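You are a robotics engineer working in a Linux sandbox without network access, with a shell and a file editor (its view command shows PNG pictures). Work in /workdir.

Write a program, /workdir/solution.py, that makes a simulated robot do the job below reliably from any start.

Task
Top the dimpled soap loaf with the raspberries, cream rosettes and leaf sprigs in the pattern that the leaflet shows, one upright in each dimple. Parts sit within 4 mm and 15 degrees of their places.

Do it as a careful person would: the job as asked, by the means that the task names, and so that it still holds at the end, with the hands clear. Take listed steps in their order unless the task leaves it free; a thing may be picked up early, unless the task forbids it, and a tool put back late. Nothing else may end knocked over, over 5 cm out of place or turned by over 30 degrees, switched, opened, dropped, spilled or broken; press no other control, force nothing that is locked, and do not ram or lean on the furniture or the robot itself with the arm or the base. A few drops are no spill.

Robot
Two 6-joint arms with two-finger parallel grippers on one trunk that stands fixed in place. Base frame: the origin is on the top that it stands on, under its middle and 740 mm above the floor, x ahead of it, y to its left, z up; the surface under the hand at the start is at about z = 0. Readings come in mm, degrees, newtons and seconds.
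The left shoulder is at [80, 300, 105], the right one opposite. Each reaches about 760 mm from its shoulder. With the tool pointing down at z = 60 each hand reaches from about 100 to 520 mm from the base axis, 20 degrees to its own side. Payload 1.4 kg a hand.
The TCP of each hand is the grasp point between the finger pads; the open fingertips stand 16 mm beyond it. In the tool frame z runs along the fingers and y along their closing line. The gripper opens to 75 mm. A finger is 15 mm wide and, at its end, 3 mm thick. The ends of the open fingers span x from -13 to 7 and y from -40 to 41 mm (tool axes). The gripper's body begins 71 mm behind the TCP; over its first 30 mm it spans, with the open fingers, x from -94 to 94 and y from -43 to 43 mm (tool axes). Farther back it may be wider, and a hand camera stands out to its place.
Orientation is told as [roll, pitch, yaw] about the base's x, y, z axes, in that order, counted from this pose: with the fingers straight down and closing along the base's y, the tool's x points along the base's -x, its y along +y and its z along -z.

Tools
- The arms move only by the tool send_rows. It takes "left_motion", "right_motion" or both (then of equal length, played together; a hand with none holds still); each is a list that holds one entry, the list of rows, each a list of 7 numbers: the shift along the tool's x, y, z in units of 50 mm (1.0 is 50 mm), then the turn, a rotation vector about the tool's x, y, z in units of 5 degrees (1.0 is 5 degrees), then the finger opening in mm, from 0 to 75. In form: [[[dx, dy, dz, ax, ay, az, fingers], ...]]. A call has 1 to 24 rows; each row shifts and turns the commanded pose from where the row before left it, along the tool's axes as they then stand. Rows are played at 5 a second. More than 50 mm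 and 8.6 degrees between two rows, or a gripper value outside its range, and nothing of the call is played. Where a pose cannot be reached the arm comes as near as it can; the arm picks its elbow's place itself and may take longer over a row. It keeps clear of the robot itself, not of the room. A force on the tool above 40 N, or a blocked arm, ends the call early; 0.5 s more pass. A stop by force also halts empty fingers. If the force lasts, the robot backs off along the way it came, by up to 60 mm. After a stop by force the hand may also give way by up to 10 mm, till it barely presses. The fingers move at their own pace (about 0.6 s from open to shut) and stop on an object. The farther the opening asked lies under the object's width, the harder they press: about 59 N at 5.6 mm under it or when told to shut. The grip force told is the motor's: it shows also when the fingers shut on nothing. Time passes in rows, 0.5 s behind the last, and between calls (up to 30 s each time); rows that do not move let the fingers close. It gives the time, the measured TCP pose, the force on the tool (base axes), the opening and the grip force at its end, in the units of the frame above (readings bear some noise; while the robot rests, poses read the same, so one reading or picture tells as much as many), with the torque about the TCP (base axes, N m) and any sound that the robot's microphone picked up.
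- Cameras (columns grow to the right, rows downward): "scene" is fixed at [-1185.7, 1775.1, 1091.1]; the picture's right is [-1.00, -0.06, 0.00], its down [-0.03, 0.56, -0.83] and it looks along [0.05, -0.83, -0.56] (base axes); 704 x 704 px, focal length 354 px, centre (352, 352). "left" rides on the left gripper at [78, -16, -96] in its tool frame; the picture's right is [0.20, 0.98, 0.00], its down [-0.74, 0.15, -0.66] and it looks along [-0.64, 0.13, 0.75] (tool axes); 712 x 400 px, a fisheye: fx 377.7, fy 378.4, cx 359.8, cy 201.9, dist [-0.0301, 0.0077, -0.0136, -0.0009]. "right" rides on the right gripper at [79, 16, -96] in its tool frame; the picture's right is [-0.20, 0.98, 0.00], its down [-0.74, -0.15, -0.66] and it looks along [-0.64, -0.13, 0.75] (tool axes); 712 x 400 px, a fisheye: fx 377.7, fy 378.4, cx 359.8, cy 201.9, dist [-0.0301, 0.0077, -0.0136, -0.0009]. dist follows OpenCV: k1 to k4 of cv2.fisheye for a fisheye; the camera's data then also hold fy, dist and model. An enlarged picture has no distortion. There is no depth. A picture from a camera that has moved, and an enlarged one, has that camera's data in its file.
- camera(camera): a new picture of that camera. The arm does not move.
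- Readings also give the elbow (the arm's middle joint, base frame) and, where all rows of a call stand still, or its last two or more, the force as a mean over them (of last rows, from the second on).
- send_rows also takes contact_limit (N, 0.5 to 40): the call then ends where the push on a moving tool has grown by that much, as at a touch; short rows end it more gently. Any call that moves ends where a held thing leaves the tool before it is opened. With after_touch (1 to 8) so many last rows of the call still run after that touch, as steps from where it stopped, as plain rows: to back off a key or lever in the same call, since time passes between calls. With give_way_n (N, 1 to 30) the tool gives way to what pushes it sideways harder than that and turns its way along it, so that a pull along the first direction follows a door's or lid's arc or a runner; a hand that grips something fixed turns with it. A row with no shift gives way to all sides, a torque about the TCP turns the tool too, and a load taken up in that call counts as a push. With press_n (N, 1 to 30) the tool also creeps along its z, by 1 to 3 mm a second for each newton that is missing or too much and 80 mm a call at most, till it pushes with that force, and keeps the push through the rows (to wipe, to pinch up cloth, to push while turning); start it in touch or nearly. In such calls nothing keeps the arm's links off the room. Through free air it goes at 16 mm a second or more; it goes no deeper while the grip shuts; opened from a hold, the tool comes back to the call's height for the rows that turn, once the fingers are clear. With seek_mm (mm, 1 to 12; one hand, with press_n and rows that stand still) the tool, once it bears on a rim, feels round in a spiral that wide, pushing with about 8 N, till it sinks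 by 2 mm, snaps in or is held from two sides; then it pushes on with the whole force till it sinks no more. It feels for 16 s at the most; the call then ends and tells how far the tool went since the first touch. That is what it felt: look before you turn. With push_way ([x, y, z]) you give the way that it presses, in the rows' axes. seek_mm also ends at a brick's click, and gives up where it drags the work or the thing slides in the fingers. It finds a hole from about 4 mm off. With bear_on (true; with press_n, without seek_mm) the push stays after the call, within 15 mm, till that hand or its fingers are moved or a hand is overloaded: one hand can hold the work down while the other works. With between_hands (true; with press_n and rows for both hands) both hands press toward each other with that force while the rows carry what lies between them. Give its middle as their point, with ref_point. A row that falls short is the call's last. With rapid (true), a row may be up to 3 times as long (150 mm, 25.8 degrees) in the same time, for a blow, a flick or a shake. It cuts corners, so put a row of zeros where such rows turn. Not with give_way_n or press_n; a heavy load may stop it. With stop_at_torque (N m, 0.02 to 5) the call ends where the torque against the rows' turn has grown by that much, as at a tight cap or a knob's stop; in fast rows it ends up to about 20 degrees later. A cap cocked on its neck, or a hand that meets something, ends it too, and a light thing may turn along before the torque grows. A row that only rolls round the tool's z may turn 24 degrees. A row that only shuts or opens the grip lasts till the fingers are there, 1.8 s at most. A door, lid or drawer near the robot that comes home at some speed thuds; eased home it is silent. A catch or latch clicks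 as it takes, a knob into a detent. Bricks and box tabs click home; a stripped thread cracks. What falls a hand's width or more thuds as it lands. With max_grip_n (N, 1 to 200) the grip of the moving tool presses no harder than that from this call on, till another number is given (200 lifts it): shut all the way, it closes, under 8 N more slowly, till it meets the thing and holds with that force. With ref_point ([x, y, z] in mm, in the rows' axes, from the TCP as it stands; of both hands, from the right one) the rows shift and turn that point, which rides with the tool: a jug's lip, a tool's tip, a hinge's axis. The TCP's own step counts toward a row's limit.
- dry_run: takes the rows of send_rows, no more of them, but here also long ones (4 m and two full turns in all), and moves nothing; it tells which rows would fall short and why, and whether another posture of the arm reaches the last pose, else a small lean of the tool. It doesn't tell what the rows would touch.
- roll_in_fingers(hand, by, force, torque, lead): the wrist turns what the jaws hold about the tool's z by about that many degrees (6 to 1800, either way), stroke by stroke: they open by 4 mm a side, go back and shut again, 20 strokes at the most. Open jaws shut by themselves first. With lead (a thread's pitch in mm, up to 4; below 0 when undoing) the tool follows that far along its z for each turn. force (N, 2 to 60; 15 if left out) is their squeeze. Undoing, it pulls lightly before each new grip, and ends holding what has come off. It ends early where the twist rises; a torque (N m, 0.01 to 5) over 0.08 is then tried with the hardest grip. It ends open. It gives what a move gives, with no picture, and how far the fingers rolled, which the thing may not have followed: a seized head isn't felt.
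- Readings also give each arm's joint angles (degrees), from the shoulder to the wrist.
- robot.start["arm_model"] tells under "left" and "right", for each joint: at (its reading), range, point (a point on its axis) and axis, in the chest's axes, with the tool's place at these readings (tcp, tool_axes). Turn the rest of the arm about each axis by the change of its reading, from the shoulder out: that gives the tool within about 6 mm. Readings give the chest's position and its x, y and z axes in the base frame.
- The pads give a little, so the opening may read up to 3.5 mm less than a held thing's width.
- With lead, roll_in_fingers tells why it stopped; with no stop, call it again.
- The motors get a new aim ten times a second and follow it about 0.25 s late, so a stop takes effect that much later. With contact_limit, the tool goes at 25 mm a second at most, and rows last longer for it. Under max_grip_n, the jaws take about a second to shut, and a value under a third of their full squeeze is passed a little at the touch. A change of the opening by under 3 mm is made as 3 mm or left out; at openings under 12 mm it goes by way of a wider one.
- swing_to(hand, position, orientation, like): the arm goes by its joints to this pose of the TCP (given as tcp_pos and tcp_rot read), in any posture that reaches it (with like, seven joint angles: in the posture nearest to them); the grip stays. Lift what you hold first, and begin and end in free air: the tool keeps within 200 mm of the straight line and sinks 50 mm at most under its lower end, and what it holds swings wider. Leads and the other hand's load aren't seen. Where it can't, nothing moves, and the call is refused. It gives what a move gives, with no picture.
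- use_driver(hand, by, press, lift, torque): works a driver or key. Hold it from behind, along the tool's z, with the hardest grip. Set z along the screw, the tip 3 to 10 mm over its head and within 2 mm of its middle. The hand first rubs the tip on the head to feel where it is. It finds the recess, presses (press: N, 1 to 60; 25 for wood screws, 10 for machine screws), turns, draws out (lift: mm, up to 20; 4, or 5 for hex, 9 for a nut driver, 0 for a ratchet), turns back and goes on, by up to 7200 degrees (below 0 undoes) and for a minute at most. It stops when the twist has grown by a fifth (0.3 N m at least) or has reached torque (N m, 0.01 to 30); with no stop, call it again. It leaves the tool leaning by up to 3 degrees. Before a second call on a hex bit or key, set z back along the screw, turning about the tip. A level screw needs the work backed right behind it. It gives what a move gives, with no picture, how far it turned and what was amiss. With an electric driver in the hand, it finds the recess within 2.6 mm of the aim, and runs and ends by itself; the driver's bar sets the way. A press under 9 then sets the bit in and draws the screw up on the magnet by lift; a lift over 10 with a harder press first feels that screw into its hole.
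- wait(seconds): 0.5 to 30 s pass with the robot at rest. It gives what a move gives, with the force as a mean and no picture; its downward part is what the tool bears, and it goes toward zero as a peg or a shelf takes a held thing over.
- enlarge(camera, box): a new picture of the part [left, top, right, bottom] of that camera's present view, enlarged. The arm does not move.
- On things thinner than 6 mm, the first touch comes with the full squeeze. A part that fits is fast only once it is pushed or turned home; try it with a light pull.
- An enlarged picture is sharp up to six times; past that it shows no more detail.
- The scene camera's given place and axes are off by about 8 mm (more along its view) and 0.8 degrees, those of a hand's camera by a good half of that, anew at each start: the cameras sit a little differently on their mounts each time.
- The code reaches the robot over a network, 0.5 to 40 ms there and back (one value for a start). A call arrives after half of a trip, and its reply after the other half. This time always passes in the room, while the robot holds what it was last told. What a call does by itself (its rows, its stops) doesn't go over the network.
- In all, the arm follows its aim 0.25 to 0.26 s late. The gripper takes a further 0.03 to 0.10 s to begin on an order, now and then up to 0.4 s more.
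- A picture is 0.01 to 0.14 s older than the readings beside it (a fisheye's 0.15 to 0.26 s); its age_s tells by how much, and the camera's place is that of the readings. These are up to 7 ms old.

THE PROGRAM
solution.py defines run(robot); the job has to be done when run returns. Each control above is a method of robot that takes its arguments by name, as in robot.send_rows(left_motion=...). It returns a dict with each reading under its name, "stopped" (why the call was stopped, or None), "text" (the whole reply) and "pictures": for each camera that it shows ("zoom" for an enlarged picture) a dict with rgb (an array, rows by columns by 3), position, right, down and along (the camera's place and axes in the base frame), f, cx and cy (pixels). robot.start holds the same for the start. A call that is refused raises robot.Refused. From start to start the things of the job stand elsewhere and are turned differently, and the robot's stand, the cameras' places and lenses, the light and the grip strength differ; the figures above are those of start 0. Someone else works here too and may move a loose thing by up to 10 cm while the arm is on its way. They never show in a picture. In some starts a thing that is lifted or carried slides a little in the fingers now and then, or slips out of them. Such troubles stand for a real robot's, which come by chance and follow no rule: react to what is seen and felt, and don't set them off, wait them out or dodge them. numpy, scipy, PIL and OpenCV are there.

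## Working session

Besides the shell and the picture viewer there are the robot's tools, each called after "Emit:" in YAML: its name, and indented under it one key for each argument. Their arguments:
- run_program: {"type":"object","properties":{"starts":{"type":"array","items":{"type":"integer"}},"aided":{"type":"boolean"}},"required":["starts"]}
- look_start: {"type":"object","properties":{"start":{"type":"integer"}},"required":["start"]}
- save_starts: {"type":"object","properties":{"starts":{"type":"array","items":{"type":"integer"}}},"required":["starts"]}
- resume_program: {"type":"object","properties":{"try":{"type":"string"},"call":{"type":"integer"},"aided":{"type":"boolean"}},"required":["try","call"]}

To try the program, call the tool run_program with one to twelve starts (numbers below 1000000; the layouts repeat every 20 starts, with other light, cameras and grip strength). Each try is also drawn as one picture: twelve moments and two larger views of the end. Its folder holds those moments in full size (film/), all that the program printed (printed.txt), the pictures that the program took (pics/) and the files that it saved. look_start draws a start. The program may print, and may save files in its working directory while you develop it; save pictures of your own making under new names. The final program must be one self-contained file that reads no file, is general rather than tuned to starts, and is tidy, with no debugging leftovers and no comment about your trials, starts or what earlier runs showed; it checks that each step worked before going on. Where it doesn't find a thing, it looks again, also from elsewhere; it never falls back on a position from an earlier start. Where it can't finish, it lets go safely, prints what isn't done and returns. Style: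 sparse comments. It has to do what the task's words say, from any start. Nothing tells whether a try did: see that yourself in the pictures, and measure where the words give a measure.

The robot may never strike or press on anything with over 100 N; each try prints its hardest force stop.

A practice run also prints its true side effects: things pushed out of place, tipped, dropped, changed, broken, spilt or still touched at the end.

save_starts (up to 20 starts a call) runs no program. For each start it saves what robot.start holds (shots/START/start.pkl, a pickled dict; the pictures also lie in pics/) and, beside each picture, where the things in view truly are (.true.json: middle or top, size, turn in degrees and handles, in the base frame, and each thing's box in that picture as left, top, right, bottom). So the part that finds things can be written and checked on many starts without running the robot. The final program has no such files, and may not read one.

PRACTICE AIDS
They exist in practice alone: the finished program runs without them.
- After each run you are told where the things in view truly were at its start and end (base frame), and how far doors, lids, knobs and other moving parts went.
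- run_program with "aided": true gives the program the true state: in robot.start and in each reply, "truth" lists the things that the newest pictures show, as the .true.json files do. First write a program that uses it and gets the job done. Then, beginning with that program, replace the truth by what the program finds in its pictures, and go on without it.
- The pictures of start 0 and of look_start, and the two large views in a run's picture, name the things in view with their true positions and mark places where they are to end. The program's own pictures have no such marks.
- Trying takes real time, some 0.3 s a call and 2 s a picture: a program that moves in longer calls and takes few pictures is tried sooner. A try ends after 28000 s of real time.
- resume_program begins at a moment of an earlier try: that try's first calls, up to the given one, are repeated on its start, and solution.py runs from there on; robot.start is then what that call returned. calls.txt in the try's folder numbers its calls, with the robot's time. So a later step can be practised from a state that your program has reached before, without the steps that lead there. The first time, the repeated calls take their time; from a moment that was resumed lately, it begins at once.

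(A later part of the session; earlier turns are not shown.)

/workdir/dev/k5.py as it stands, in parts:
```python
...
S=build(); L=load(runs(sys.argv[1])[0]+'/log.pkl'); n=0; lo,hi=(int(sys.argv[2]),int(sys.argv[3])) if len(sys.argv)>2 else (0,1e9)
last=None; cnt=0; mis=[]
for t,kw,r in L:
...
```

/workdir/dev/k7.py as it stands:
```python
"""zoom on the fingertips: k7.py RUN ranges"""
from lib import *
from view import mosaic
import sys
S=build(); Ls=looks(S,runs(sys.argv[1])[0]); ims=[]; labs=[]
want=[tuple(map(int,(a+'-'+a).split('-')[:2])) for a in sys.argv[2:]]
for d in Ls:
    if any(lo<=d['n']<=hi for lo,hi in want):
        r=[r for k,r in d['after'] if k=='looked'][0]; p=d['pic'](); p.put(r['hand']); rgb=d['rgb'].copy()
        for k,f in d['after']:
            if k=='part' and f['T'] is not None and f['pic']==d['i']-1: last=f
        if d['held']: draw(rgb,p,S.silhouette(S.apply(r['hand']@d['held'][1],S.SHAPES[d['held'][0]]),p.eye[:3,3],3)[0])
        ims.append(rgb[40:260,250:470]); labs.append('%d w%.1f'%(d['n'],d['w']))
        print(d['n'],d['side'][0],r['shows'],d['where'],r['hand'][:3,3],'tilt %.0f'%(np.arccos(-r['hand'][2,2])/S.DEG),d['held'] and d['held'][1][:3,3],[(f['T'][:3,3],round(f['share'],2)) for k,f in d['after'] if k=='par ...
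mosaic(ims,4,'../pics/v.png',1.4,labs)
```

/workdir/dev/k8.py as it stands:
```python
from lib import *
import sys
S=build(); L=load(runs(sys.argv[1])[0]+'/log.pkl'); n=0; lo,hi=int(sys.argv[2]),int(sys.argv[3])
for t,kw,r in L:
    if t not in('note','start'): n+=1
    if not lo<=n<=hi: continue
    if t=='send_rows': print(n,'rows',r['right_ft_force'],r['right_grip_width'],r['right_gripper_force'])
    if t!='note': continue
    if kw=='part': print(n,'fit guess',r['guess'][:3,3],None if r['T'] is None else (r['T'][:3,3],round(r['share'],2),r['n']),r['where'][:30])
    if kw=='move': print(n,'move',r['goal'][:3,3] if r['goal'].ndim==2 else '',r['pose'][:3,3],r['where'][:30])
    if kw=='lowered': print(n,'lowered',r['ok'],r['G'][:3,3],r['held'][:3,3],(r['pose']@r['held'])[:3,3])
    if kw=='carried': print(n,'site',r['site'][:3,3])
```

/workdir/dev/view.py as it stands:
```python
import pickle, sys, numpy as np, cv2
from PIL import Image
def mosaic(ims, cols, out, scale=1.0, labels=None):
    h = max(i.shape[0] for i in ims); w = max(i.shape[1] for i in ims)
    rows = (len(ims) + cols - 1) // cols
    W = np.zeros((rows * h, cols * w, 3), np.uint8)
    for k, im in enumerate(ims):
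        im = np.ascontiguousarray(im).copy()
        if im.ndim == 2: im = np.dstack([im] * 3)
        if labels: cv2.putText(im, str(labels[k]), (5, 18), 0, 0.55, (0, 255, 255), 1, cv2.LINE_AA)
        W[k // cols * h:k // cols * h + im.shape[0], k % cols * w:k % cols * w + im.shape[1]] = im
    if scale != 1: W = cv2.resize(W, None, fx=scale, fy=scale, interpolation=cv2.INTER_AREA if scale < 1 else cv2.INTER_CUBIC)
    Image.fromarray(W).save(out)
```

Emit:
run_program:
  starts: [112,113,114,115,116,117,118,119,125,145,165,133]
  aided: true

```text
start 112: the program ran to its end; ended at 917 s after 557 calls; force stops 0; side effects: none; picture: runs/023_start112/film.png
truly, at the start (base frame, mm): dimpled soap loaf middle [274.0, -98.0, 44.0], turned -93.0 degrees; raspberry embed middle [276.0, 231.0, 14.0], turned -90.0 degrees; raspberry embed middle [364.0, 126.0, 14.0], turned -159.0 degrees; raspberry embed middle [276.0, 139.0, 14.0], turned 4.0 degrees; raspberry embed middle [268.0, 190.0, 14.0], turned -12.0 degrees; raspberry embed middle [322.0, 185.0, 14.0], turned 98.0 degrees; raspberry embed middle [322.0, 139.0, 14.0], turned 145.0 degrees; raspberry embed middle [368.0, 231.0, 14.0], turned -168.0 degrees; raspberry embed middle [368.0, 185.0, 14.0], turned -121.0 degrees; cream rosette middle [273.0, -349.0, 15.0], turned -90.0 degrees; cream rosette middle [290.0, -394.0, 15.0], turned 12.0 degrees; cream rosette middle [273.0, -441.0, 15.0], turned 4.0 degrees; cream rosette middle [319.0, -349.0, 15.0], turned 51.0 degrees; cream rosette middle [363.0, -447.0, 15.0], turned 30.0 degrees; cream rosette middle [319.0, -441.0, 15.0], turned 145.0 degrees; leaf sprig middle [365.0, -349.0, 17.0], turned -90.0 degrees
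truly, at the end (base frame, mm): dimpled soap loaf middle [274.0, -98.0, 44.0], turned -93.0 degrees; raspberry embed middle [243.0, -159.0, 83.0], turned -91.0 degrees; raspberry embed middle [279.0, 29.0, 83.0], turned -166.0 degrees; raspberry embed middle [269.0, -224.0, 83.0], turned -30.0 degrees; raspberry embed middle [299.0, -162.0, 83.0], turned -37.0 degrees; raspberry embed middle [270.0, -140.0, 83.0], turned 51.0 degrees; raspberry embed middle [276.0, -55.0, 83.0], turned 118.0 degrees; raspberry embed middle [249.0, -33.0, 83.0], turned -180.0 degrees; raspberry embed middle [303.0, -35.0, 83.0], turned -162.0 degrees; cream rosette middle [306.0, 5.0, 84.0], turned -33.0 degrees; cream rosette middle [278.0, -15.0, 84.0], turned 89.0 degrees; cream rosette middle [248.0, -75.0, 84.0], turned 62.0 degrees; cream rosette middle [299.0, -121.0, 84.0], turned 80.0 degrees; cream rosette middle [241.0, -202.0, 84.0], turned 76.0 degrees; cream rosette middle [270.0, -182.0, 84.0], turned -138.0 degrees; leaf sprig middle [252.0, 8.0, 86.0], turned -57.0 degrees
[557] real 1655 s, cpu 98 s, 2195 entries

start 113: the program ran to its end; ended at 985 s after 565 calls; force stops 0; side effects: none; picture: runs/023_start113/film.png
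truly, at the start (base frame, mm): dimpled soap loaf middle [227.0, 2.0, 44.0], turned 146.0 degrees; raspberry embed middle [226.0, 331.0, 14.0], turned -90.0 degrees; raspberry embed middle [226.0, 285.0, 14.0], turned -43.0 degrees; raspberry embed middle [226.0, 239.0, 14.0], turned 4.0 degrees; raspberry embed middle [272.0, 331.0, 14.0], turned 51.0 degrees; raspberry embed middle [272.0, 285.0, 14.0], turned 98.0 degrees; raspberry embed middle [272.0, 239.0, 14.0], turned 145.0 degrees; raspberry embed middle [318.0, 331.0, 14.0], turned -168.0 degrees; raspberry embed middle [318.0, 268.0, 14.0], turned -62.0 degrees; cream rosette middle [223.0, -249.0, 15.0], turned -90.0 degrees; cream rosette middle [223.0, -295.0, 15.0], turned -43.0 degrees; cream rosette middle [223.0, -341.0, 15.0], turned 4.0 degrees; cream rosette middle [269.0, -249.0, 15.0], turned 51.0 degrees; cream rosette middle [269.0, -295.0, 15.0], turned 98.0 degrees; cream rosette middle [269.0, -341.0, 15.0], turned 145.0 degrees; leaf sprig middle [315.0, -249.0, 17.0], turned -90.0 degrees
truly, at the end (base frame, mm): dimpled soap loaf middle [227.0, 2.0, 44.0], turned 146.0 degrees; raspberry embed middle [264.0, -54.0, 83.0], turned 172.0 degrees; raspberry embed middle [331.0, -67.0, 83.0], turned -120.0 degrees; raspberry embed middle [261.0, -20.0, 83.0], turned -34.0 degrees; raspberry embed middle [294.0, -9.0, 83.0], turned -69.0 degrees; raspberry embed middle [159.0, 15.0, 83.0], turned 24.0 degrees; raspberry embed middle [191.0, 26.0, 83.0], turned 95.0 degrees; raspberry embed middle [189.0, 60.0, 83.0], turned 75.0 degrees; raspberry embed middle [121.0, 73.0, 83.0], turned -140.0 degrees; cream rosette middle [259.0, 12.0, 84.0], turned -36.0 degrees; cream rosette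 middle [154.0, 82.0, 84.0], turned 30.0 degrees; cream rosette middle [156.0, 47.0, 84.0], turned 106.0 degrees; cream rosette middle [296.0, -44.0, 84.0], turned 95.0 degrees; cream rosette middle [193.0, -9.0, 84.0], turned 164.0 degrees; cream rosette middle [298.0, -79.0, 84.0], turned -172.0 degrees; leaf sprig middle [228.0, 2.0, 86.0], turned -39.0 degrees
[565] real 1793 s, cpu 106 s, 2246 entries

start 114: the program ran to its end; ended at 978 s after 566 calls; force stops 0; side effects: none; picture: runs/023_start114/film.png
truly, at the start (base frame, mm): dimpled soap loaf middle [228.0, 61.0, 44.0], turned -84.0 degrees; raspberry embed middle [226.0, 381.0, 14.0], turned -90.0 degrees; raspberry embed middle [213.0, 324.0, 14.0], turned -4.0 degrees; raspberry embed middle [226.0, 289.0, 14.0], turned 4.0 degrees; raspberry embed middle [272.0, 381.0, 14.0], turned 51.0 degrees; raspberry embed middle [272.0, 335.0, 14.0], turned 98.0 degrees; raspberry embed middle [272.0, 289.0, 14.0], turned 145.0 degrees; raspberry embed middle [318.0, 381.0, 14.0], turned -168.0 degrees; raspberry embed middle [318.0, 335.0, 14.0], turned -121.0 degrees; cream rosette middle [223.0, -245.0, 15.0], turned -43.0 degrees; cream rosette middle [223.0, -291.0, 15.0], turned 4.0 degrees; cream rosette middle [269.0, -199.0, 15.0], turned 51.0 degrees; cream rosette middle [269.0, -245.0, 15.0], turned 98.0 degrees; cream rosette middle [269.0, -291.0, 15.0], turned 145.0 degrees; leaf sprig middle [315.0, -199.0, 17.0], turned -90.0 degrees; leaf sprig middle [315.0, -245.0, 17.0], turned -43.0 degrees
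truly, at the end (base frame, mm): dimpled soap loaf middle [228.0, 61.0, 44.0], turned -84.0 degrees; raspberry embed middle [262.0, 1.0, 83.0], turned -141.0 degrees; raspberry embed middle [241.0, -64.0, 83.0], turned -88.0 degrees; raspberry embed middle [209.0, -5.0, 83.0], turned 1.0 degrees; raspberry embed middle [195.0, 121.0, 83.0], turned 3.0 degrees; raspberry embed middle [225.0, 101.0, 83.0], turned 36.0 degrees; raspberry embed middle [232.0, 20.0, 83.0], turned 97.0 degrees; raspberry embed middle [216.0, 185.0, 83.0], turned 118.0 degrees; raspberry embed middle [249.0, 126.0, 83.0], turned -139.0 degrees; cream rosette middle [199.0, 78.0, 84.0], turned -97.0 degrees; cream rosette middle [219.0, 143.0, 84.0], turned 30.0 degrees; cream rosette middle [243.0, 167.0, 84.0], turned -47.0 degrees; cream rosette middle [213.0, -47.0, 84.0], turned 60.0 degrees; cream rosette middle [237.0, -23.0, 84.0], turned 136.0 degrees; cream rosette middle [256.0, 42.0, 84.0], turned 175.0 degrees; leaf sprig middle [229.0, 60.0, 86.0], turned -52.0 degrees
[566] real 1797 s, cpu 104 s, 1990 entries

start 115: the program ran to its end; ended at 964 s after 576 calls; force stops 0; side effects: none; picture: runs/023_start115/film.png
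truly, at the start (base frame, mm): dimpled soap loaf middle [312.0, -60.0, 44.0], turned -76.0 degrees; raspberry embed middle [276.0, 281.0, 14.0], turned -90.0 degrees; raspberry embed middle [276.0, 235.0, 14.0], turned -43.0 degrees; raspberry embed middle [276.0, 189.0, 14.0], turned 4.0 degrees; raspberry embed middle [322.0, 281.0, 14.0], turned 51.0 degrees; raspberry embed middle [322.0, 235.0, 14.0], turned 98.0 degrees; raspberry embed middle [322.0, 189.0, 14.0], turned 145.0 degrees; raspberry embed middle [369.0, 182.0, 14.0], turned -103.0 degrees; raspberry embed middle [368.0, 235.0, 14.0], turned -121.0 degrees; cream rosette middle [273.0, -299.0, 15.0], turned -90.0 degrees; cream rosette middle [273.0, -345.0, 15.0], turned -43.0 degrees; cream rosette middle [273.0, -391.0, 15.0], turned 4.0 degrees; cream rosette middle [319.0, -299.0, 15.0], turned 51.0 degrees; cream rosette middle [319.0, -345.0, 15.0], turned 98.0 degrees; cream rosette middle [319.0, -391.0, 15.0], turned 145.0 degrees; leaf sprig middle [365.0, -299.0, 17.0], turned -90.0 degrees
truly, at the end (base frame, mm): dimpled soap loaf middle [312.0, -60.0, 44.0], turned -76.0 degrees; raspberry embed middle [303.0, -128.0, 83.0], turned 157.0 degrees; raspberry embed middle [322.0, -99.0, 83.0], turned -96.0 degrees; raspberry embed middle [344.0, -182.0, 83.0], turned -30.0 degrees; raspberry embed middle [354.0, -113.0, 83.0], turned 21.0 degrees; raspberry embed middle [302.0, -18.0, 83.0], turned 59.0 degrees; raspberry embed middle [269.0, -5.0, 83.0], turned 168.0 degrees; raspberry embed middle [282.0, 62.0, 83.0], turned -130.0 degrees; raspberry embed middle [323.0, 9.0, 83.0], turned -143.0 degrees; cream rosette middle [312.0, 48.0, 84.0], turned -31.0 degrees; cream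 rosette middle [291.0, 21.0, 84.0], turned -3.0 degrees; cream rosette middle [281.0, -46.0, 84.0], turned 72.0 degrees; cream rosette middle [343.0, -74.0, 84.0], turned 84.0 degrees; cream rosette middle [333.0, -141.0, 84.0], turned 134.0 degrees; cream rosette middle [312.0, -169.0, 84.0], turned -168.0 degrees; leaf sprig middle [260.0, 34.0, 86.0], turned -56.0 degrees
[142] a raspberry doesn't look as expected
[576] real 1734 s, cpu 99 s, 2032 entries

start 116: the program ran to its end; ended at 954 s after 577 calls; force stops 0; side effects: none; picture: runs/023_start116/film.png
truly, at the start (base frame, mm): dimpled soap loaf middle [256.0, -9.0, 44.0], turned -72.0 degrees; raspberry embed middle [234.0, 317.0, 14.0], turned -90.0 degrees; raspberry embed middle [234.0, 271.0, 14.0], turned -43.0 degrees; raspberry embed middle [233.0, 225.0, 14.0], turned 4.0 degrees; raspberry embed middle [280.0, 316.0, 14.0], turned 51.0 degrees; raspberry embed middle [330.0, 226.0, 14.0], turned 136.0 degrees; raspberry embed middle [279.0, 224.0, 14.0], turned 145.0 degrees; raspberry embed middle [326.0, 316.0, 14.0], turned -168.0 degrees; raspberry embed middle [326.0, 270.0, 14.0], turned -121.0 degrees; cream rosette middle [223.0, -249.0, 15.0], turned -90.0 degrees; cream rosette middle [223.0, -295.0, 15.0], turned -43.0 degrees; cream rosette middle [223.0, -341.0, 15.0], turned 4.0 degrees; cream rosette middle [269.0, -249.0, 15.0], turned 51.0 degrees; cream rosette middle [286.0, -298.0, 15.0], turned -173.0 degrees; cream rosette middle [355.0, -250.0, 15.0], turned -117.0 degrees; leaf sprig middle [315.0, -249.0, 17.0], turned -90.0 degrees
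truly, at the end (base frame, mm): dimpled soap loaf middle [256.0, -9.0, 44.0], turned -72.0 degrees; raspberry embed middle [295.0, -127.0, 83.0], turned 176.0 degrees; raspberry embed middle [251.0, -76.0, 83.0], turned 1.0 degrees; raspberry embed middle [299.0, -60.0, 83.0], turned -49.0 degrees; raspberry embed middle [268.0, -47.0, 83.0], turned -13.0 degrees; raspberry embed middle [217.0, 111.0, 83.0], turned 104.0 degrees; raspberry embed middle [212.0, 42.0, 83.0], turned 174.0 degrees; raspberry embed middle [241.0, 33.0, 83.0], turned 131.0 degrees; raspberry embed middle [262.0, 61.0, 83.0], turned -115.0 degrees; cream rosette middle [223.0, 3.0, 84.0], turned -68.0 degrees; cream rosette middle [249.0, 99.0, 84.0], turned 32.0 degrees; cream rosette middle [230.0, 71.0, 84.0], turned 77.0 degrees; cream rosette middle [287.0, -19.0, 84.0], turned 77.0 degrees; cream rosette middle [282.0, -89.0, 84.0], turned -160.0 degrees; cream rosette middle [263.0, -117.0, 84.0], turned -85.0 degrees; leaf sprig middle [256.0, -10.0, 86.0], turned -38.0 degrees
[142] a raspberry doesn't look as expected
[577] real 1702 s, cpu 95 s, 2017 entries

start 117: the program ran to its end; ended at 962 s after 601 calls; force stops 0; side effects: none; picture: runs/023_start117/film.png
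truly, at the start (base frame, mm): dimpled soap loaf middle [258.0, -6.0, 44.0], turned -80.0 degrees; raspberry embed middle [226.0, 331.0, 14.0], turned -90.0 degrees; raspberry embed middle [226.0, 285.0, 14.0], turned -43.0 degrees; raspberry embed middle [226.0, 239.0, 14.0], turned 4.0 degrees; raspberry embed middle [272.0, 331.0, 14.0], turned 51.0 degrees; raspberry embed middle [272.0, 285.0, 14.0], turned 98.0 degrees; raspberry embed middle [272.0, 239.0, 14.0], turned 145.0 degrees; raspberry embed middle [318.0, 331.0, 14.0], turned -168.0 degrees; raspberry embed middle [325.0, 291.0, 14.0], turned 147.0 degrees; cream rosette middle [223.0, -249.0, 15.0], turned -90.0 degrees; cream rosette middle [223.0, -295.0, 15.0], turned -43.0 degrees; cream rosette middle [223.0, -341.0, 15.0], turned 4.0 degrees; cream rosette middle [269.0, -249.0, 15.0], turned 51.0 degrees; cream rosette middle [269.0, -295.0, 15.0], turned 98.0 degrees; cream rosette middle [269.0, -341.0, 15.0], turned 145.0 degrees; leaf sprig middle [315.0, -249.0, 17.0], turned -90.0 degrees
truly, at the end (base frame, mm): dimpled soap loaf middle [258.0, -6.0, 44.0], turned -80.0 degrees; raspberry embed middle [241.0, -73.0, 83.0], turned -115.0 degrees; raspberry embed middle [281.0, -129.0, 83.0], turned -115.0 degrees; raspberry embed middle [295.0, -62.0, 83.0], turned -22.0 degrees; raspberry embed middle [248.0, 36.0, 83.0], turned -11.0 degrees; raspberry embed middle [264.0, -46.0, 83.0], turned 43.0 degrees; raspberry embed middle [219.0, 52.0, 83.0], turned 159.0 degrees; raspberry embed middle [273.0, 62.0, 83.0], turned 154.0 degrees; raspberry embed middle [235.0, 119.0, 83.0], turned 106.0 degrees; cream rosette middle [227.0, 10.0, 84.0], turned -67.0 degrees; cream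 rosette middle [265.0, 102.0, 84.0], turned 33.0 degrees; cream rosette middle [243.0, 76.0, 84.0], turned 99.0 degrees; cream rosette middle [250.0, -115.0, 84.0], turned 71.0 degrees; cream rosette middle [288.0, -22.0, 84.0], turned 144.0 degrees; cream rosette middle [273.0, -88.0, 84.0], turned -143.0 degrees; leaf sprig middle [280.0, 18.0, 86.0], turned -48.0 degrees
[601] real 1778 s, cpu 99 s, 2060 entries

start 118: the program ran to its end; ended at 1102 s after 641 calls; force stops 0; side effects: none; picture: runs/023_start118/film.png
truly, at the start (base frame, mm): dimpled soap loaf middle [209.0, 46.0, 44.0], turned -67.0 degrees; raspberry embed middle [262.0, 279.0, 14.0], turned 107.0 degrees; raspberry embed middle [214.0, 372.0, 14.0], turned 55.0 degrees; raspberry embed middle [217.0, 326.0, 14.0], turned 102.0 degrees; raspberry embed middle [221.0, 280.0, 14.0], turned 149.0 degrees; raspberry embed middle [260.0, 375.0, 14.0], turned -164.0 degrees; raspberry embed middle [263.0, 329.0, 14.0], turned -117.0 degrees; cream rosette middle [302.0, -298.0, 15.0], turned 89.0 degrees; cream rosette middle [219.0, -245.0, 15.0], turned 98.0 degrees; cream rosette middle [219.0, -291.0, 15.0], turned 145.0 degrees; leaf sprig middle [265.0, -199.0, 17.0], turned -90.0 degrees; leaf sprig middle [265.0, -245.0, 17.0], turned -43.0 degrees; leaf sprig middle [265.0, -291.0, 17.0], turned 4.0 degrees; leaf sprig middle [311.0, -199.0, 17.0], turned 51.0 degrees; leaf sprig middle [311.0, -245.0, 17.0], turned 98.0 degrees; rosette tray middle [242.0, -245.0, 6.0], turned -90.0 degrees
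truly, at the end (base frame, mm): dimpled soap loaf middle [209.0, 46.0, 44.0], turned -67.0 degrees; raspberry embed middle [159.0, 163.0, 83.0], turned 101.0 degrees; raspberry embed middle [160.0, 93.0, 83.0], turned 118.0 degrees; raspberry embed middle [257.0, -69.0, 83.0], turned -83.0 degrees; raspberry embed middle [225.0, 9.0, 83.0], turned -43.0 degrees; raspberry embed middle [209.0, -22.0, 83.0], turned -60.0 degrees; raspberry embed middle [257.0, -1.0, 83.0], turned 125.0 degrees; raspberry embed middle [209.0, 116.0, 83.0], turned -165.0 degrees; raspberry embed middle [193.0, 84.0, 83.0], turned 177.0 degrees; cream rosette middle [192.0, 153.0, 84.0], turned -31.0 degrees; cream rosette middle [225.0, -62.0, 84.0], turned 12.0 degrees; cream rosette middle [242.0, -32.0, 84.0], turned 157.0 degrees; cream rosette middle [241.0, 37.0, 84.0], turned 79.0 degrees; cream rosette middle [175.0, 54.0, 84.0], turned 147.0 degrees; cream rosette middle [176.0, 123.0, 84.0], turned -115.0 degrees; leaf sprig middle [210.0, 46.0, 86.0], turned -32.0 degrees
[570] unseat 12 R suspect
[641] real 2132 s, cpu 128 s, 2865 entries

start 119: the program ran to its end; ended at 931 s after 567 calls; force stops 0; side effects: none; picture: runs/023_start119/film.png
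truly, at the start (base frame, mm): dimpled soap loaf middle [277.0, 1.0, 44.0], turned 107.0 degrees; raspberry embed middle [226.0, 331.0, 14.0], turned -90.0 degrees; raspberry embed middle [226.0, 285.0, 14.0], turned -43.0 degrees; raspberry embed middle [226.0, 239.0, 14.0], turned 4.0 degrees; raspberry embed middle [272.0, 331.0, 14.0], turned 51.0 degrees; raspberry embed middle [312.0, 229.0, 14.0], turned 5.0 degrees; raspberry embed middle [272.0, 239.0, 14.0], turned 145.0 degrees; raspberry embed middle [318.0, 331.0, 14.0], turned -168.0 degrees; raspberry embed middle [318.0, 285.0, 14.0], turned -121.0 degrees; cream rosette middle [223.0, -249.0, 15.0], turned -90.0 degrees; cream rosette middle [355.0, -353.0, 15.0], turned -152.0 degrees; cream rosette middle [223.0, -341.0, 15.0], turned 4.0 degrees; cream rosette middle [269.0, -249.0, 15.0], turned 51.0 degrees; cream rosette middle [269.0, -295.0, 15.0], turned 98.0 degrees; cream rosette middle [269.0, -341.0, 15.0], turned 145.0 degrees; leaf sprig middle [315.0, -249.0, 17.0], turned -90.0 degrees
truly, at the end (base frame, mm): dimpled soap loaf middle [277.0, 1.0, 44.0], turned 107.0 degrees; raspberry embed middle [270.0, -66.0, 83.0], turned -67.0 degrees; raspberry embed middle [314.0, -119.0, 83.0], turned -124.0 degrees; raspberry embed middle [320.0, -51.0, 83.0], turned -18.0 degrees; raspberry embed middle [290.0, -38.0, 83.0], turned -16.0 degrees; raspberry embed middle [242.0, 120.0, 83.0], turned -23.0 degrees; raspberry embed middle [265.0, 41.0, 83.0], turned 108.0 degrees; raspberry embed middle [285.0, 70.0, 83.0], turned -172.0 degrees; raspberry embed middle [234.0, 54.0, 83.0], turned -112.0 degrees; cream rosette middle [253.0, 80.0, 84.0], turned -39.0 degrees; cream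 rosette middle [281.0, -108.0, 84.0], turned -84.0 degrees; cream rosette middle [272.0, 110.0, 84.0], turned 103.0 degrees; cream rosette middle [301.0, -79.0, 84.0], turned 63.0 degrees; cream rosette middle [245.0, 12.0, 84.0], turned 122.0 degrees; leaf sprig middle [278.0, 1.0, 86.0], turned -43.0 degrees; leaf sprig middle [221.0, 93.0, 86.0], turned 3.0 degrees
[222] a raspberry doesn't look as expected
[567] real 1677 s, cpu 95 s, 1999 entries

start 125: the program ran to its end; ended at 894 s after 549 calls; force stops 0; side effects: none; picture: runs/023_start125/film.png
truly, at the start (base frame, mm): dimpled soap loaf middle [312.0, -119.0, 44.0], turned 154.0 degrees; raspberry embed middle [132.0, 111.0, 14.0], turned 143.0 degrees; raspberry embed middle [165.0, 78.0, 14.0], turned -170.0 degrees; raspberry embed middle [207.0, 118.0, 14.0], turned -159.0 degrees; raspberry embed middle [166.0, 162.0, 14.0], turned -67.0 degrees; cream rosette middle [472.0, -294.0, 15.0], turned -47.0 degrees; cream rosette middle [504.0, -328.0, 15.0], turned 0.0 degrees; cream rosette middle [535.0, -361.0, 15.0], turned 47.0 degrees; cream rosette middle [506.0, -263.0, 15.0], turned 94.0 degrees; cream rosette middle [537.0, -296.0, 15.0], turned 141.0 degrees; cream rosette middle [569.0, -330.0, 15.0], turned -172.0 degrees; leaf sprig middle [540.0, -231.0, 17.0], turned -47.0 degrees; leaf sprig middle [571.0, -265.0, 17.0], turned 0.0 degrees; leaf sprig middle [619.0, -283.0, 17.0], turned -43.0 degrees; leaf sprig middle [574.0, -200.0, 17.0], turned 94.0 degrees; leaf sprig middle [605.0, -234.0, 17.0], turned 141.0 degrees
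truly, at the end (base frame, mm): dimpled soap loaf middle [312.0, -119.0, 44.0], turned 154.0 degrees; raspberry embed middle [379.0, -122.0, 83.0], turned -42.0 degrees; raspberry embed middle [349.0, -137.0, 83.0], turned -61.0 degrees; raspberry embed middle [267.0, -69.0, 83.0], turned 39.0 degrees; raspberry embed middle [424.0, -173.0, 83.0], turned 14.0 degrees; raspberry embed middle [273.0, -101.0, 83.0], turned 109.0 degrees; raspberry embed middle [245.0, -115.0, 83.0], turned 153.0 degrees; raspberry embed middle [197.0, -63.0, 83.0], turned -179.0 degrees; raspberry embed middle [358.0, -170.0, 83.0], turned -99.0 degrees; cream rosette middle [230.0, -48.0, 84.0], turned 7.0 degrees; cream rosette middle [236.0, -82.0, 84.0], turned 67.0 degrees; cream rosette middle [388.0, -156.0, 84.0], turned 63.0 degrees; cream rosette middle [281.0, -134.0, 84.0], turned 129.0 degrees; cream rosette middle [342.0, -102.0, 84.0], turned -164.0 degrees; cream rosette middle [395.0, -188.0, 84.0], turned -139.0 degrees; leaf sprig middle [206.0, -97.0, 86.0], turned -28.0 degrees
[549] real 1602 s, cpu 89 s, 1941 entries

start 145: the program ran to its end; ended at 1057 s after 618 calls; force stops 0; side effects: none; picture: runs/023_start145/film.png
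truly, at the start (base frame, mm): dimpled soap loaf middle [312.0, -119.0, 44.0], turned 154.0 degrees; raspberry embed middle [132.0, 111.0, 14.0], turned 143.0 degrees; raspberry embed middle [165.0, 78.0, 14.0], turned -170.0 degrees; raspberry embed middle [207.0, 118.0, 14.0], turned -159.0 degrees; raspberry embed middle [166.0, 162.0, 14.0], turned -67.0 degrees; cream rosette middle [472.0, -294.0, 15.0], turned -47.0 degrees; cream rosette middle [504.0, -328.0, 15.0], turned 0.0 degrees; cream rosette middle [535.0, -361.0, 15.0], turned 47.0 degrees; cream rosette middle [506.0, -263.0, 15.0], turned 94.0 degrees; cream rosette middle [537.0, -296.0, 15.0], turned 141.0 degrees; cream rosette middle [569.0, -330.0, 15.0], turned -172.0 degrees; leaf sprig middle [540.0, -231.0, 17.0], turned -47.0 degrees; leaf sprig middle [571.0, -265.0, 17.0], turned 0.0 degrees; leaf sprig middle [619.0, -283.0, 17.0], turned -43.0 degrees; leaf sprig middle [574.0, -200.0, 17.0], turned 94.0 degrees; leaf sprig middle [605.0, -234.0, 17.0], turned 141.0 degrees
truly, at the end (base frame, mm): dimpled soap loaf middle [312.0, -119.0, 44.0], turned 154.0 degrees; raspberry embed middle [380.0, -122.0, 83.0], turned -36.0 degrees; raspberry embed middle [349.0, -137.0, 83.0], turned -62.0 degrees; raspberry embed middle [267.0, -69.0, 83.0], turned 35.0 degrees; raspberry embed middle [426.0, -174.0, 83.0], turned 13.0 degrees; raspberry embed middle [275.0, -101.0, 83.0], turned 110.0 degrees; raspberry embed middle [245.0, -115.0, 83.0], turned 152.0 degrees; raspberry embed middle [197.0, -63.0, 83.0], turned -179.0 degrees; raspberry embed middle [355.0, -170.0, 83.0], turned -111.0 degrees; cream rosette middle [230.0, -48.0, 84.0], turned 7.0 degrees; cream rosette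 middle [237.0, -83.0, 84.0], turned 61.0 degrees; cream rosette middle [388.0, -156.0, 84.0], turned 69.0 degrees; cream rosette middle [281.0, -134.0, 84.0], turned 135.0 degrees; cream rosette middle [343.0, -103.0, 84.0], turned -166.0 degrees; cream rosette middle [395.0, -189.0, 84.0], turned -142.0 degrees; leaf sprig middle [206.0, -98.0, 86.0], turned -15.0 degrees
[211] the right hand was stopped: stopped in row 4 (right hand): the held thing left the tool; the commanded pose is now the measured one
[618] real 1939 s, cpu 104 s, 2139 entries

start 165: the program ran to its end; ended at 919 s after 550 calls; force stops 0; side effects: none; picture: runs/023_start165/film.png
truly, at the start (base frame, mm): dimpled soap loaf middle [312.0, -119.0, 44.0], turned 154.0 degrees; raspberry embed middle [132.0, 111.0, 14.0], turned 143.0 degrees; raspberry embed middle [165.0, 78.0, 14.0], turned -170.0 degrees; raspberry embed middle [207.0, 118.0, 14.0], turned -159.0 degrees; raspberry embed middle [166.0, 162.0, 14.0], turned -67.0 degrees; cream rosette middle [472.0, -294.0, 15.0], turned -47.0 degrees; cream rosette middle [504.0, -328.0, 15.0], turned 0.0 degrees; cream rosette middle [535.0, -361.0, 15.0], turned 47.0 degrees; cream rosette middle [506.0, -263.0, 15.0], turned 94.0 degrees; cream rosette middle [537.0, -296.0, 15.0], turned 141.0 degrees; cream rosette middle [569.0, -330.0, 15.0], turned -172.0 degrees; leaf sprig middle [540.0, -231.0, 17.0], turned -47.0 degrees; leaf sprig middle [571.0, -265.0, 17.0], turned 0.0 degrees; leaf sprig middle [619.0, -283.0, 17.0], turned -43.0 degrees; leaf sprig middle [574.0, -200.0, 17.0], turned 94.0 degrees; leaf sprig middle [605.0, -234.0, 17.0], turned 141.0 degrees
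truly, at the end (base frame, mm): dimpled soap loaf middle [312.0, -119.0, 44.0], turned 154.0 degrees; raspberry embed middle [379.0, -122.0, 83.0], turned -40.0 degrees; raspberry embed middle [349.0, -137.0, 83.0], turned -61.0 degrees; raspberry embed middle [267.0, -68.0, 83.0], turned 35.0 degrees; raspberry embed middle [424.0, -173.0, 83.0], turned -1.0 degrees; raspberry embed middle [273.0, -101.0, 83.0], turned 110.0 degrees; raspberry embed middle [245.0, -115.0, 83.0], turned 153.0 degrees; raspberry embed middle [197.0, -63.0, 83.0], turned -179.0 degrees; raspberry embed middle [358.0, -170.0, 83.0], turned -109.0 degrees; cream rosette middle [230.0, -48.0, 84.0], turned 12.0 degrees; cream rosette middle [236.0, -83.0, 84.0], turned 67.0 degrees; cream rosette middle [389.0, -156.0, 84.0], turned 67.0 degrees; cream rosette middle [281.0, -134.0, 84.0], turned 140.0 degrees; cream rosette middle [342.0, -102.0, 84.0], turned -164.0 degrees; cream rosette middle [395.0, -188.0, 84.0], turned -129.0 degrees; leaf sprig middle [206.0, -97.0, 86.0], turned -13.0 degrees
[550] real 1695 s, cpu 94 s, 1952 entries

start 133: the program ran to its end; ended at 1124 s after 645 calls; force stops 0; side effects: none; picture: runs/023_start133/film.png
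truly, at the start (base frame, mm): dimpled soap loaf middle [227.0, 2.0, 44.0], turned 146.0 degrees; raspberry embed middle [226.0, 331.0, 14.0], turned -90.0 degrees; raspberry embed middle [226.0, 285.0, 14.0], turned -43.0 degrees; raspberry embed middle [226.0, 239.0, 14.0], turned 4.0 degrees; raspberry embed middle [272.0, 331.0, 14.0], turned 51.0 degrees; raspberry embed middle [272.0, 285.0, 14.0], turned 98.0 degrees; raspberry embed middle [272.0, 239.0, 14.0], turned 145.0 degrees; raspberry embed middle [318.0, 331.0, 14.0], turned -168.0 degrees; raspberry embed middle [318.0, 268.0, 14.0], turned -62.0 degrees; cream rosette middle [223.0, -249.0, 15.0], turned -90.0 degrees; cream rosette middle [223.0, -295.0, 15.0], turned -43.0 degrees; cream rosette middle [223.0, -341.0, 15.0], turned 4.0 degrees; cream rosette middle [269.0, -249.0, 15.0], turned 51.0 degrees; cream rosette middle [269.0, -295.0, 15.0], turned 98.0 degrees; cream rosette middle [269.0, -341.0, 15.0], turned 145.0 degrees; leaf sprig middle [315.0, -249.0, 17.0], turned -90.0 degrees
truly, at the end (base frame, mm): dimpled soap loaf middle [227.0, 2.0, 44.0], turned 146.0 degrees; raspberry embed middle [264.0, -54.0, 83.0], turned 173.0 degrees; raspberry embed middle [331.0, -67.0, 83.0], turned -105.0 degrees; raspberry embed middle [261.0, -21.0, 83.0], turned -34.0 degrees; raspberry embed middle [294.0, -10.0, 83.0], turned -69.0 degrees; raspberry embed middle [161.0, 15.0, 83.0], turned 26.0 degrees; raspberry embed middle [192.0, 26.0, 83.0], turned 96.0 degrees; raspberry embed middle [190.0, 60.0, 83.0], turned 77.0 degrees; cream rosette middle [258.0, 12.0, 84.0], turned -40.0 degrees; cream rosette middle [156.0, 47.0, 84.0], turned 105.0 degrees; cream rosette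 middle [296.0, -44.0, 84.0], turned 93.0 degrees; cream rosette middle [194.0, -9.0, 84.0], turned 164.0 degrees; cream rosette middle [299.0, -80.0, 84.0], turned -142.0 degrees; leaf sprig middle [224.0, 35.0, 86.0], turned -47.0 degrees; leaf sprig middle [226.0, 2.0, 86.0], turned 83.0 degrees; leaf sprig middle [329.0, -34.0, 86.0], turned 6.0 degrees
[573] unseat 13 L suspect
[645] real 2158 s, cpu 120 s, 2667 entries
```

```bash
cd /workdir/dev; python z1.py '023*' & python i1.py '023_start118' '023_start133' '023_start145' | cut -c1-200; wait; python k5.py 023_start118 530 700; python k5.py 023_start133 530 700; python k5.py 023_start145 195 290
```

```text
23_start118
   551 12 L5:1.3 R12:2.2[12] R17:1.1
   560 4 L5:-0.4
   570 4 R12:1.9[12]
   640 4 
23_start133
   561 10 L13:inf[59]
   573 5 L13:inf[59]
   644 4 
23_start145
   617 11 W7:1.1
23_start112 unseen [13] odd [] max off 2.0
23_start113 unseen [2, 5, 13, 16] odd [] max off 2.4
23_start114 unseen [13] odd [] max off 2.3
23_start115 unseen [2, 9, 13] odd [] max off 2.0
23_start116 unseen [13] odd [] max off 2.9
23_start117 unseen [2, 13] odd [] max off 2.8
23_start118 unseen [2, 13] odd [] max off 1.7
23_start119 unseen [2, 13, 16] odd [] max off 2.4
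23_start125 unseen [2, 9, 13] odd [] max off 2.1
23_start133 unseen [13] odd [] max off 2.5
23_start145 unseen [2, 9, 13] odd [] max off 2.0
23_start165 unseen [2] odd [] max off 2.1
531 survey survey<picture_dimples<inspect
534 inspect [0, 1, 2, 3, 4, 5, 6, 7, 8, 9, 10, 11, 12, 13, 14, 15, 16, 17, 18]
536 survey survey<picture_dimples<inspect
561    misfit 13 inf
561 inspect [13]
564 survey survey<picture_dimples<inspect<inspect
573    misfit 13 inf
573 PRINT unseat 13 L suspect
575 survey survey<examine<examine_suspects
580 examined L [330.4 -45.3  86.4] up -0.19 kept True
580 pick l L [330.4 -45.3  86.4] up -0.19
592   to [ 330.0 -260.0    4.0]
602 survey survey<examine<examine_suspects
609 examined L [ 337.6 -264.8    4.0] up 1.00 kept True
609 pick r L [ 337.6 -264.8    4.0] up 1.00
622   to 13
632 inspect [0, 6, 7, 13, 14]
635 survey survey<picture_dimples<inspect
201 pick r R [ 147.4   47.8    4.0] up 1.00
211 PRINT the right hand was stopped: stopped in row 4 (right hand): the held thing left the tool; the commanded pose is now the measured one
216 survey survey<find_parts
218 survey survey<examine<examine_suspects<find_parts
224 examined R [ 147.8   47.3    4.0] up 1.00 kept True
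227 survey survey<find_parts
238 pick r R [ 182.1   78.5    4.0] up 1.00
256   to 4
269 pick r R [ 147.9   46.6    4.0] up 1.00
281   to 17
290 pick l R [ 223.7  117.6    4.0] up 1.00Traceback (most recent call last):
  File "/workdir/dev/k5.py", line 22, in <module>
    if kw=='misfit' and r['dimple'] in asked and (r['value']>1 or len(asked)==1): s='   misfit %d %.1f'%(r['dimple'],r['value'])
                                       ^^^^^
NameError: name 'asked' is not defined
```

```bash
cd /workdir/dev; sed -i 's/^last=None; cnt=0; mis=\[\]/last=None; asked=[]/' k5.py; python k5.py 023_start133 490 535; python k7.py 023_start133 496-531 | cut -c1-220; python k8.py 023_start133 505 528 | cut -c1-160 | grep -v rows
```

```text
491 pick r L [ 359.6 -318.2    4.0] up 1.00
503   to 2
513 pick r L [ 360.5 -259.4    4.0] up 1.00
525   to 13
534 inspect [0, 1, 2, 3, 4, 5, 6, 7, 8, 9, 10, 11, 12, 13, 14, 15, 16, 17, 18]
496 r ['tray1'] look<approach<pick<advance [ 359.6 -317.1   47.7] tilt 0 None [(array([ 359.5, -318.0,    4.0]), np.float64(0.93))]
500 r ['tray1'] look<measure_grip<pick<advance [ 359.1 -318.2    8.7] tilt 0 None [(array([ 364.4, -318.5,    4.0]), np.float64(0.36))]
503 r ['loaf'] look<carry<place<advance [231.1 -38.7 118.4] tilt 10 [-0.4 -0.0  4.7] []
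505 r ['loaf'] look<place<advance [232.3 -37.9  92.7] tilt 10 [-0.4 -0.0  4.7] [(array([235.8, -31.6,  88.1]), np.float64(0.44))]
513 r ['loaf'] look<place<advance [231.9 -41.8 110.6] tilt 10 None [(array([232.9, -39.1,  73.0]), np.float64(0.92))]
516 r ['tray1'] look<approach<pick<advance [ 360.8 -259.5  120.3] tilt 0 None [(array([ 360.5, -259.4,    4.0]), np.float64(0.98))]
518 r ['tray1'] look<approach<pick<advance [ 360.6 -258.7   47.5] tilt 0 None [(array([ 360.4, -259.2,    4.0]), np.float64(0.91))]
522 r ['tray1'] look<measure_grip<pick<advance [ 359.1 -259.3    9.0] tilt 0 None [(array([ 365.3, -258.4,    4.0]), np.float64(0.54))]
525 r ['loaf'] look<carry<place<advance [332.0 -44.0 121.7] tilt 10 [-1.6 -0.0  5.0] []
527 r ['loaf'] look<place<advance [330.2 -44.1  90.1] tilt 10 [-1.6 -0.0  5.0] [(array([335.3, -37.4,  85.5]), np.float64(0.22))]
505 fit guess [232.9 -36.9  88.1] (array([233.0, -36.8,  88.2]), np.float64(0.97), 37) best_fit<check_grip<place<adva
505 fit guess [232.9 -36.9  85.1] (array([232.9, -36.8,  85.2]), np.float64(0.36), 39) best_fit<check_grip<place<adva
505 fit guess [232.9 -36.9  82.1] (array([232.9, -36.8,  82.1]), np.float64(0.43), 44) best_fit<check_grip<place<adva
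505 fit guess [234.4 -34.2  88.1] (array([234.4, -34.3,  88.1]), np.float64(0.39), 38) best_fit<check_grip<place<adva
505 fit guess [235.8 -31.6  88.1] (array([235.8, -31.6,  88.1]), np.float64(0.44), 36) best_fit<check_grip<place<adva
506 move [233.6 -36.8  85.1] [234.4 -37.3  84.5] reach<lower<place<advance
507 move [233.6 -36.8  85.1] [233.3 -37.7  84.6] reach<lower<place<advance
508 move [233.6 -36.8  85.1] [234.1 -37.0  85.3] reach<lower<place<advance
509 move [233.1 -37.7  81.4] [233.6 -37.2  80.9] lower<place<advance
510 move [231.2 -41.2  79.9] [231.7 -40.6  79.6] reach<lower<place<advance
510 lowered True [232.5 -38.8  79.9] [-0.4 -0.0  4.7] [232.2 -39.5  75.0]
512 move [231.4 -40.4 111.5] [231.2 -40.9 110.3] place<advance
513 fit guess [233.1 -37.8  73.0] (array([232.9, -39.1,  73.0]), np.float64(0.92), 87) locate<place<advance
514 move  [ 361.6 -259.1  120.0] travel<approach<pick<advance
516 fit guess [ 360.5 -259.4    4.0] (array([ 360.5, -259.4,    4.0]), np.float64(0.98), 82) locate<approach<pick<advance
517 move [ 360.5 -259.4   46.3] [ 360.4 -258.6   47.1] reach<approach<pick<advance
518 fit guess [ 360.4 -259.2    4.0] (array([ 360.4, -259.2,    4.0]), np.float64(0.91), 82) locate<approach<pick<advance
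519 move [ 360.4 -259.2   34.3] [ 360.5 -258.9   34.7] reach<approach<pick<advance
520 move [ 360.4 -259.2   10.3] [ 359.2 -259.4   10.6] reach<pick<advance
522 fit guess [ 355.5 -259.8    4.0] (array([ 360.7, -259.6,    4.0]), np.float64(0.9), 39) best_fit<measure_grip<pick<adv
522 fit guess [ 360.5 -259.1    4.0] (array([ 360.7, -259.1,    4.0]), np.float64(0.84), 37) best_fit<measure_grip<pick<adv
522 fit guess [ 365.4 -258.4    4.0] (array([ 365.3, -258.4,    4.0]), np.float64(0.54), 37) best_fit<measure_grip<pick<adv
523 move [ 359.1 -259.3   37.0] [ 361.1 -259.0   37.4] pick<advance
524 move  [332.4 -44.3 120.9] travel<carry<place<advance
525 site [332.8 -41.5  73.0]
526 move [331.4 -43.5  91.9] [330.9 -44.6  90.4] reach<place<advance
527 fit guess [331.7 -42.2  85.5] (array([331.7, -42.2,  85.4]), np.float64(0.29), 34) best_fit<check_grip<place<adva
527 fit guess [331.7 -42.2  82.5] (array([331.7, -42.3,  82.4]), np.float64(0.36), 36) best_fit<check_grip<place<adva
527 fit guess [331.7 -42.2  79.5] (array([331.8, -42.4,  79.4]), np.float64(0.88), 40) best_fit<check_grip<place<adva
527 fit guess [333.5 -39.8  85.5] (array([333.4, -39.8,  85.5]), np.float64(0.12), 33) best_fit<check_grip<place<adva
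527 fit guess [335.3 -37.4  85.5] (array([335.3, -37.4,  85.5]), np.float64(0.22), 32) best_fit<check_grip<place<adva
528 move [332.7 -41.4  91.2] [332.1 -41.2  92.1] reach<lower<place<advance
```

View /workdir/pics/v.png

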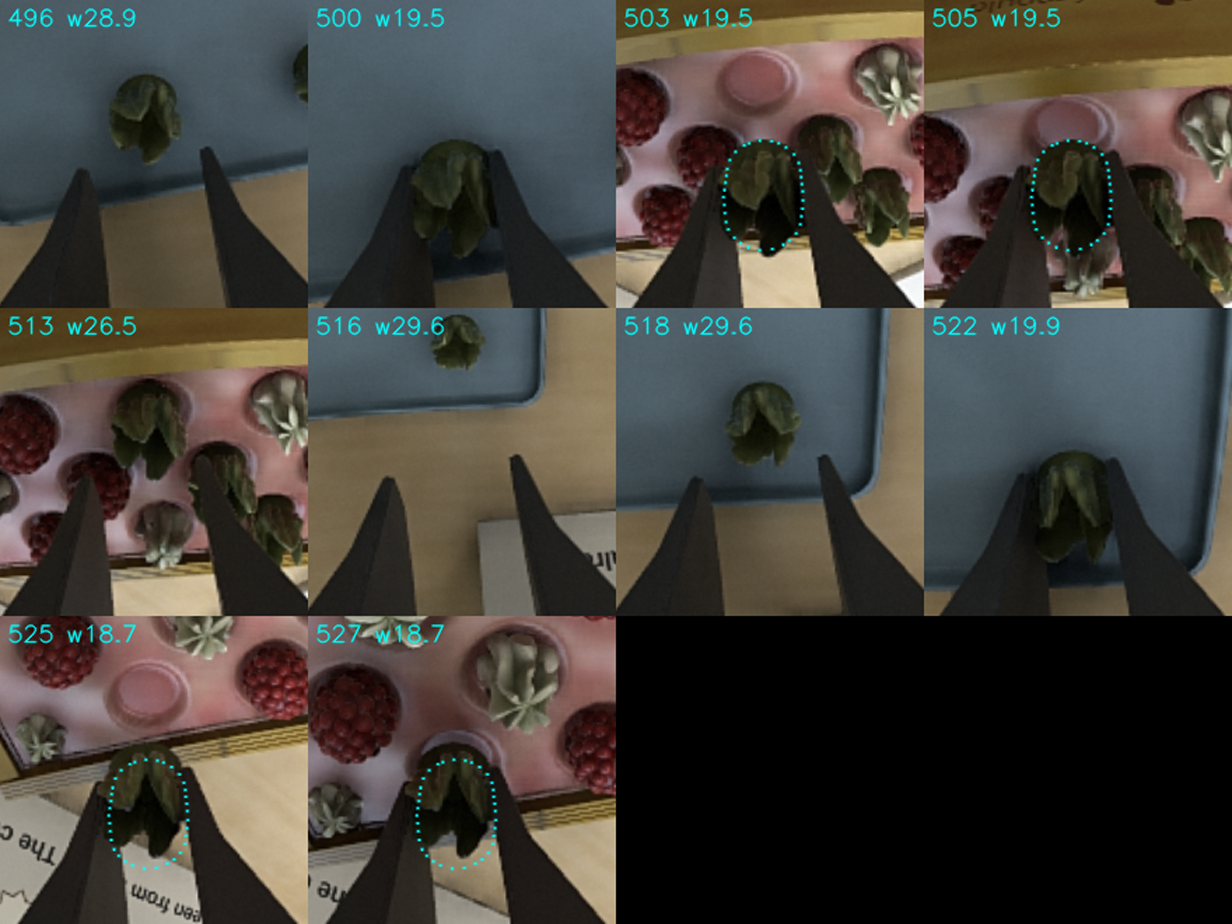

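```bash
cd /workdir/dev; python k8.py 023_start133 527 536 | cut -c1-160; python k7.py 023_start133 534-540 | cut -c1-220; cat n1.py; python n1.py '023_start133' | tail -8 | cut -c1-200
```

```text
527 fit guess [331.7 -42.2  85.5] (array([331.7, -42.2,  85.4]), np.float64(0.29), 34) best_fit<check_grip<place<adva
527 fit guess [331.7 -42.2  82.5] (array([331.7, -42.3,  82.4]), np.float64(0.36), 36) best_fit<check_grip<place<adva
527 fit guess [331.7 -42.2  79.5] (array([331.8, -42.4,  79.4]), np.float64(0.88), 40) best_fit<check_grip<place<adva
527 fit guess [333.5 -39.8  85.5] (array([333.4, -39.8,  85.5]), np.float64(0.12), 33) best_fit<check_grip<place<adva
527 fit guess [335.3 -37.4  85.5] (array([335.3, -37.4,  85.5]), np.float64(0.22), 32) best_fit<check_grip<place<adva
528 rows [-2.0, -1.1, -1.8] 18.7 3.8
528 move [332.7 -41.4  91.2] [332.1 -41.2  92.1] reach<lower<place<advance
529 rows [0.6, 1.8, 0.0] 18.7 5.1
529 move [332.1 -42.2  87.5] [332.7 -42.6  86.7] lower<place<advance
530 rows [1.4, -0.6, 0.5] 18.7 4.3
530 move [329.7 -45.5  86.0] [329.3 -44.3  84.8] reach<lower<place<advance
531 rows [1.8, 1.6, 0.9] 18.7 4.2
531 move [329.7 -45.5  86.0] [329.4 -45.2  85.5] reach<lower<place<advance
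531 lowered True [331.3 -43.3  86.0] [-0.4 -0.2 11.0] [330.9 -43.5  74.8]
532 rows [0.8, 0.7, 0.8] 25.7 0.0
533 rows [-0.4, -1.5, -0.4] 25.7 0.0
533 move [329.2 -45.4 117.4] [329.2 -45.2 117.3] place<advance
534 fit guess [332.8 -41.6  73.0] (array([334.3, -39.4,  73.0]), np.float64(0.62), 87) locate<place<advance
535 rows [0.0, 2.0, 0.7] 74.9 0.0
535 move  [255.1 -30.0 128.8] survey<picture_dimples<inspect
534 r ['loaf'] look<place<advance [329.4 -45.9 118.5] tilt 10 None [(array([334.3, -39.4,  73.0]), np.float64(0.62))]
536 r ['loaf'] look<survey<picture_dimples<inspect<advance [256.5 -30.8 127.8] tilt 20 None []
539 r ['loaf'] look<survey<picture_dimples<inspect<advance [293.3 -39.0 132.0] tilt 2 None []
"""each placement against the truth afterwards"""
from lib import *
import sys
S=build(); KIND={'rasp':0,'crea':1,'leaf':2}
def placements(path):
    L=load(path+'/log.pkl'); n=0; out=[]; cur=None; loaf=None
    for t,kw,r in L:
        if t not in('note','start'): n+=1
        if t in('camera','start'):
            for y in r.get('truth') or []:
                if y['name'].startswith('dimpled'): loaf=y
            for c in out:
                if c.get('released') and 'tilt' not in c and not c.get('gone') and loaf:
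                    ty=loaf['yaw']*S.DEG; ty+=np.pi*np.round((S.stand_of(sc['loaf'])[2]-ty)/np.pi); W=S.flat((*loaf['centre'][:2],ty))
                    for y in r.get('truth') or []:
                        o=S.apply(S.inv(W),y['centre'])-S.DIMPLES[c['goal']]
                        if y['size'][0]<40 and KIND.get(y['name'][:4])==c['kind'] and S.norm(o[:2])<14 and y['centre'][2]<95: c['tilt']=y['tilt']; c['off']=S.apply(S.turn(2,S.stand_of(sc['loaf'])[2]),o); c['z']=y['centre'][2]
        if t!='note': continue
        if kw=='looked': sc=r['scene']
        if kw=='pick':
            for c in out:
                if c.get('released') and S.norm(S.apply(sc['loaf'],S.DIMPLES[c['goal']])-r['T'][:3,3])<14: c['gone']=True
            pick=r
        if kw=='place': cur=dict(n=n,side=r['side'],kind=r['kind'],grip=r['grip'],pick=pick,run=path[-7:])
        if kw=='carried': cur['goal']=r['goal']; cur['site']=r['site']
        if kw=='perched': cur['forced']=True
        if kw=='lowered': cur.update(G=r['G'],lean=r['lean'],pose=r['pose'],held=r['held'],n=n); out.append(cur)
        if kw=='grip' and 'place' in r['where'].split('<')[:2] and out and out[-1] is cur: cur['released']=True
    return out
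if __name__=='__main__':
  for path in runs(*sys.argv[1:]):
    print(path[-7:],' '.join('%s%s%d%s%s'%(c['side'][0],'RWL'[c['kind']],c['goal'],'f' if c.get('forced') else '','?' if 'tilt' not in c else '' if c['tilt']<3 else '[%d@%d]'%(c['tilt'],c['n'])) for c in placements(path)))
tart133 lR6 lR1 lR8 lR4 lR4 lR14 lR10 lR12 lR17 rW18 rW11 rW15 rW3 rW7 rW0 rL5 rL16 rL9 rL2 rL13[59@531] rL13?
```

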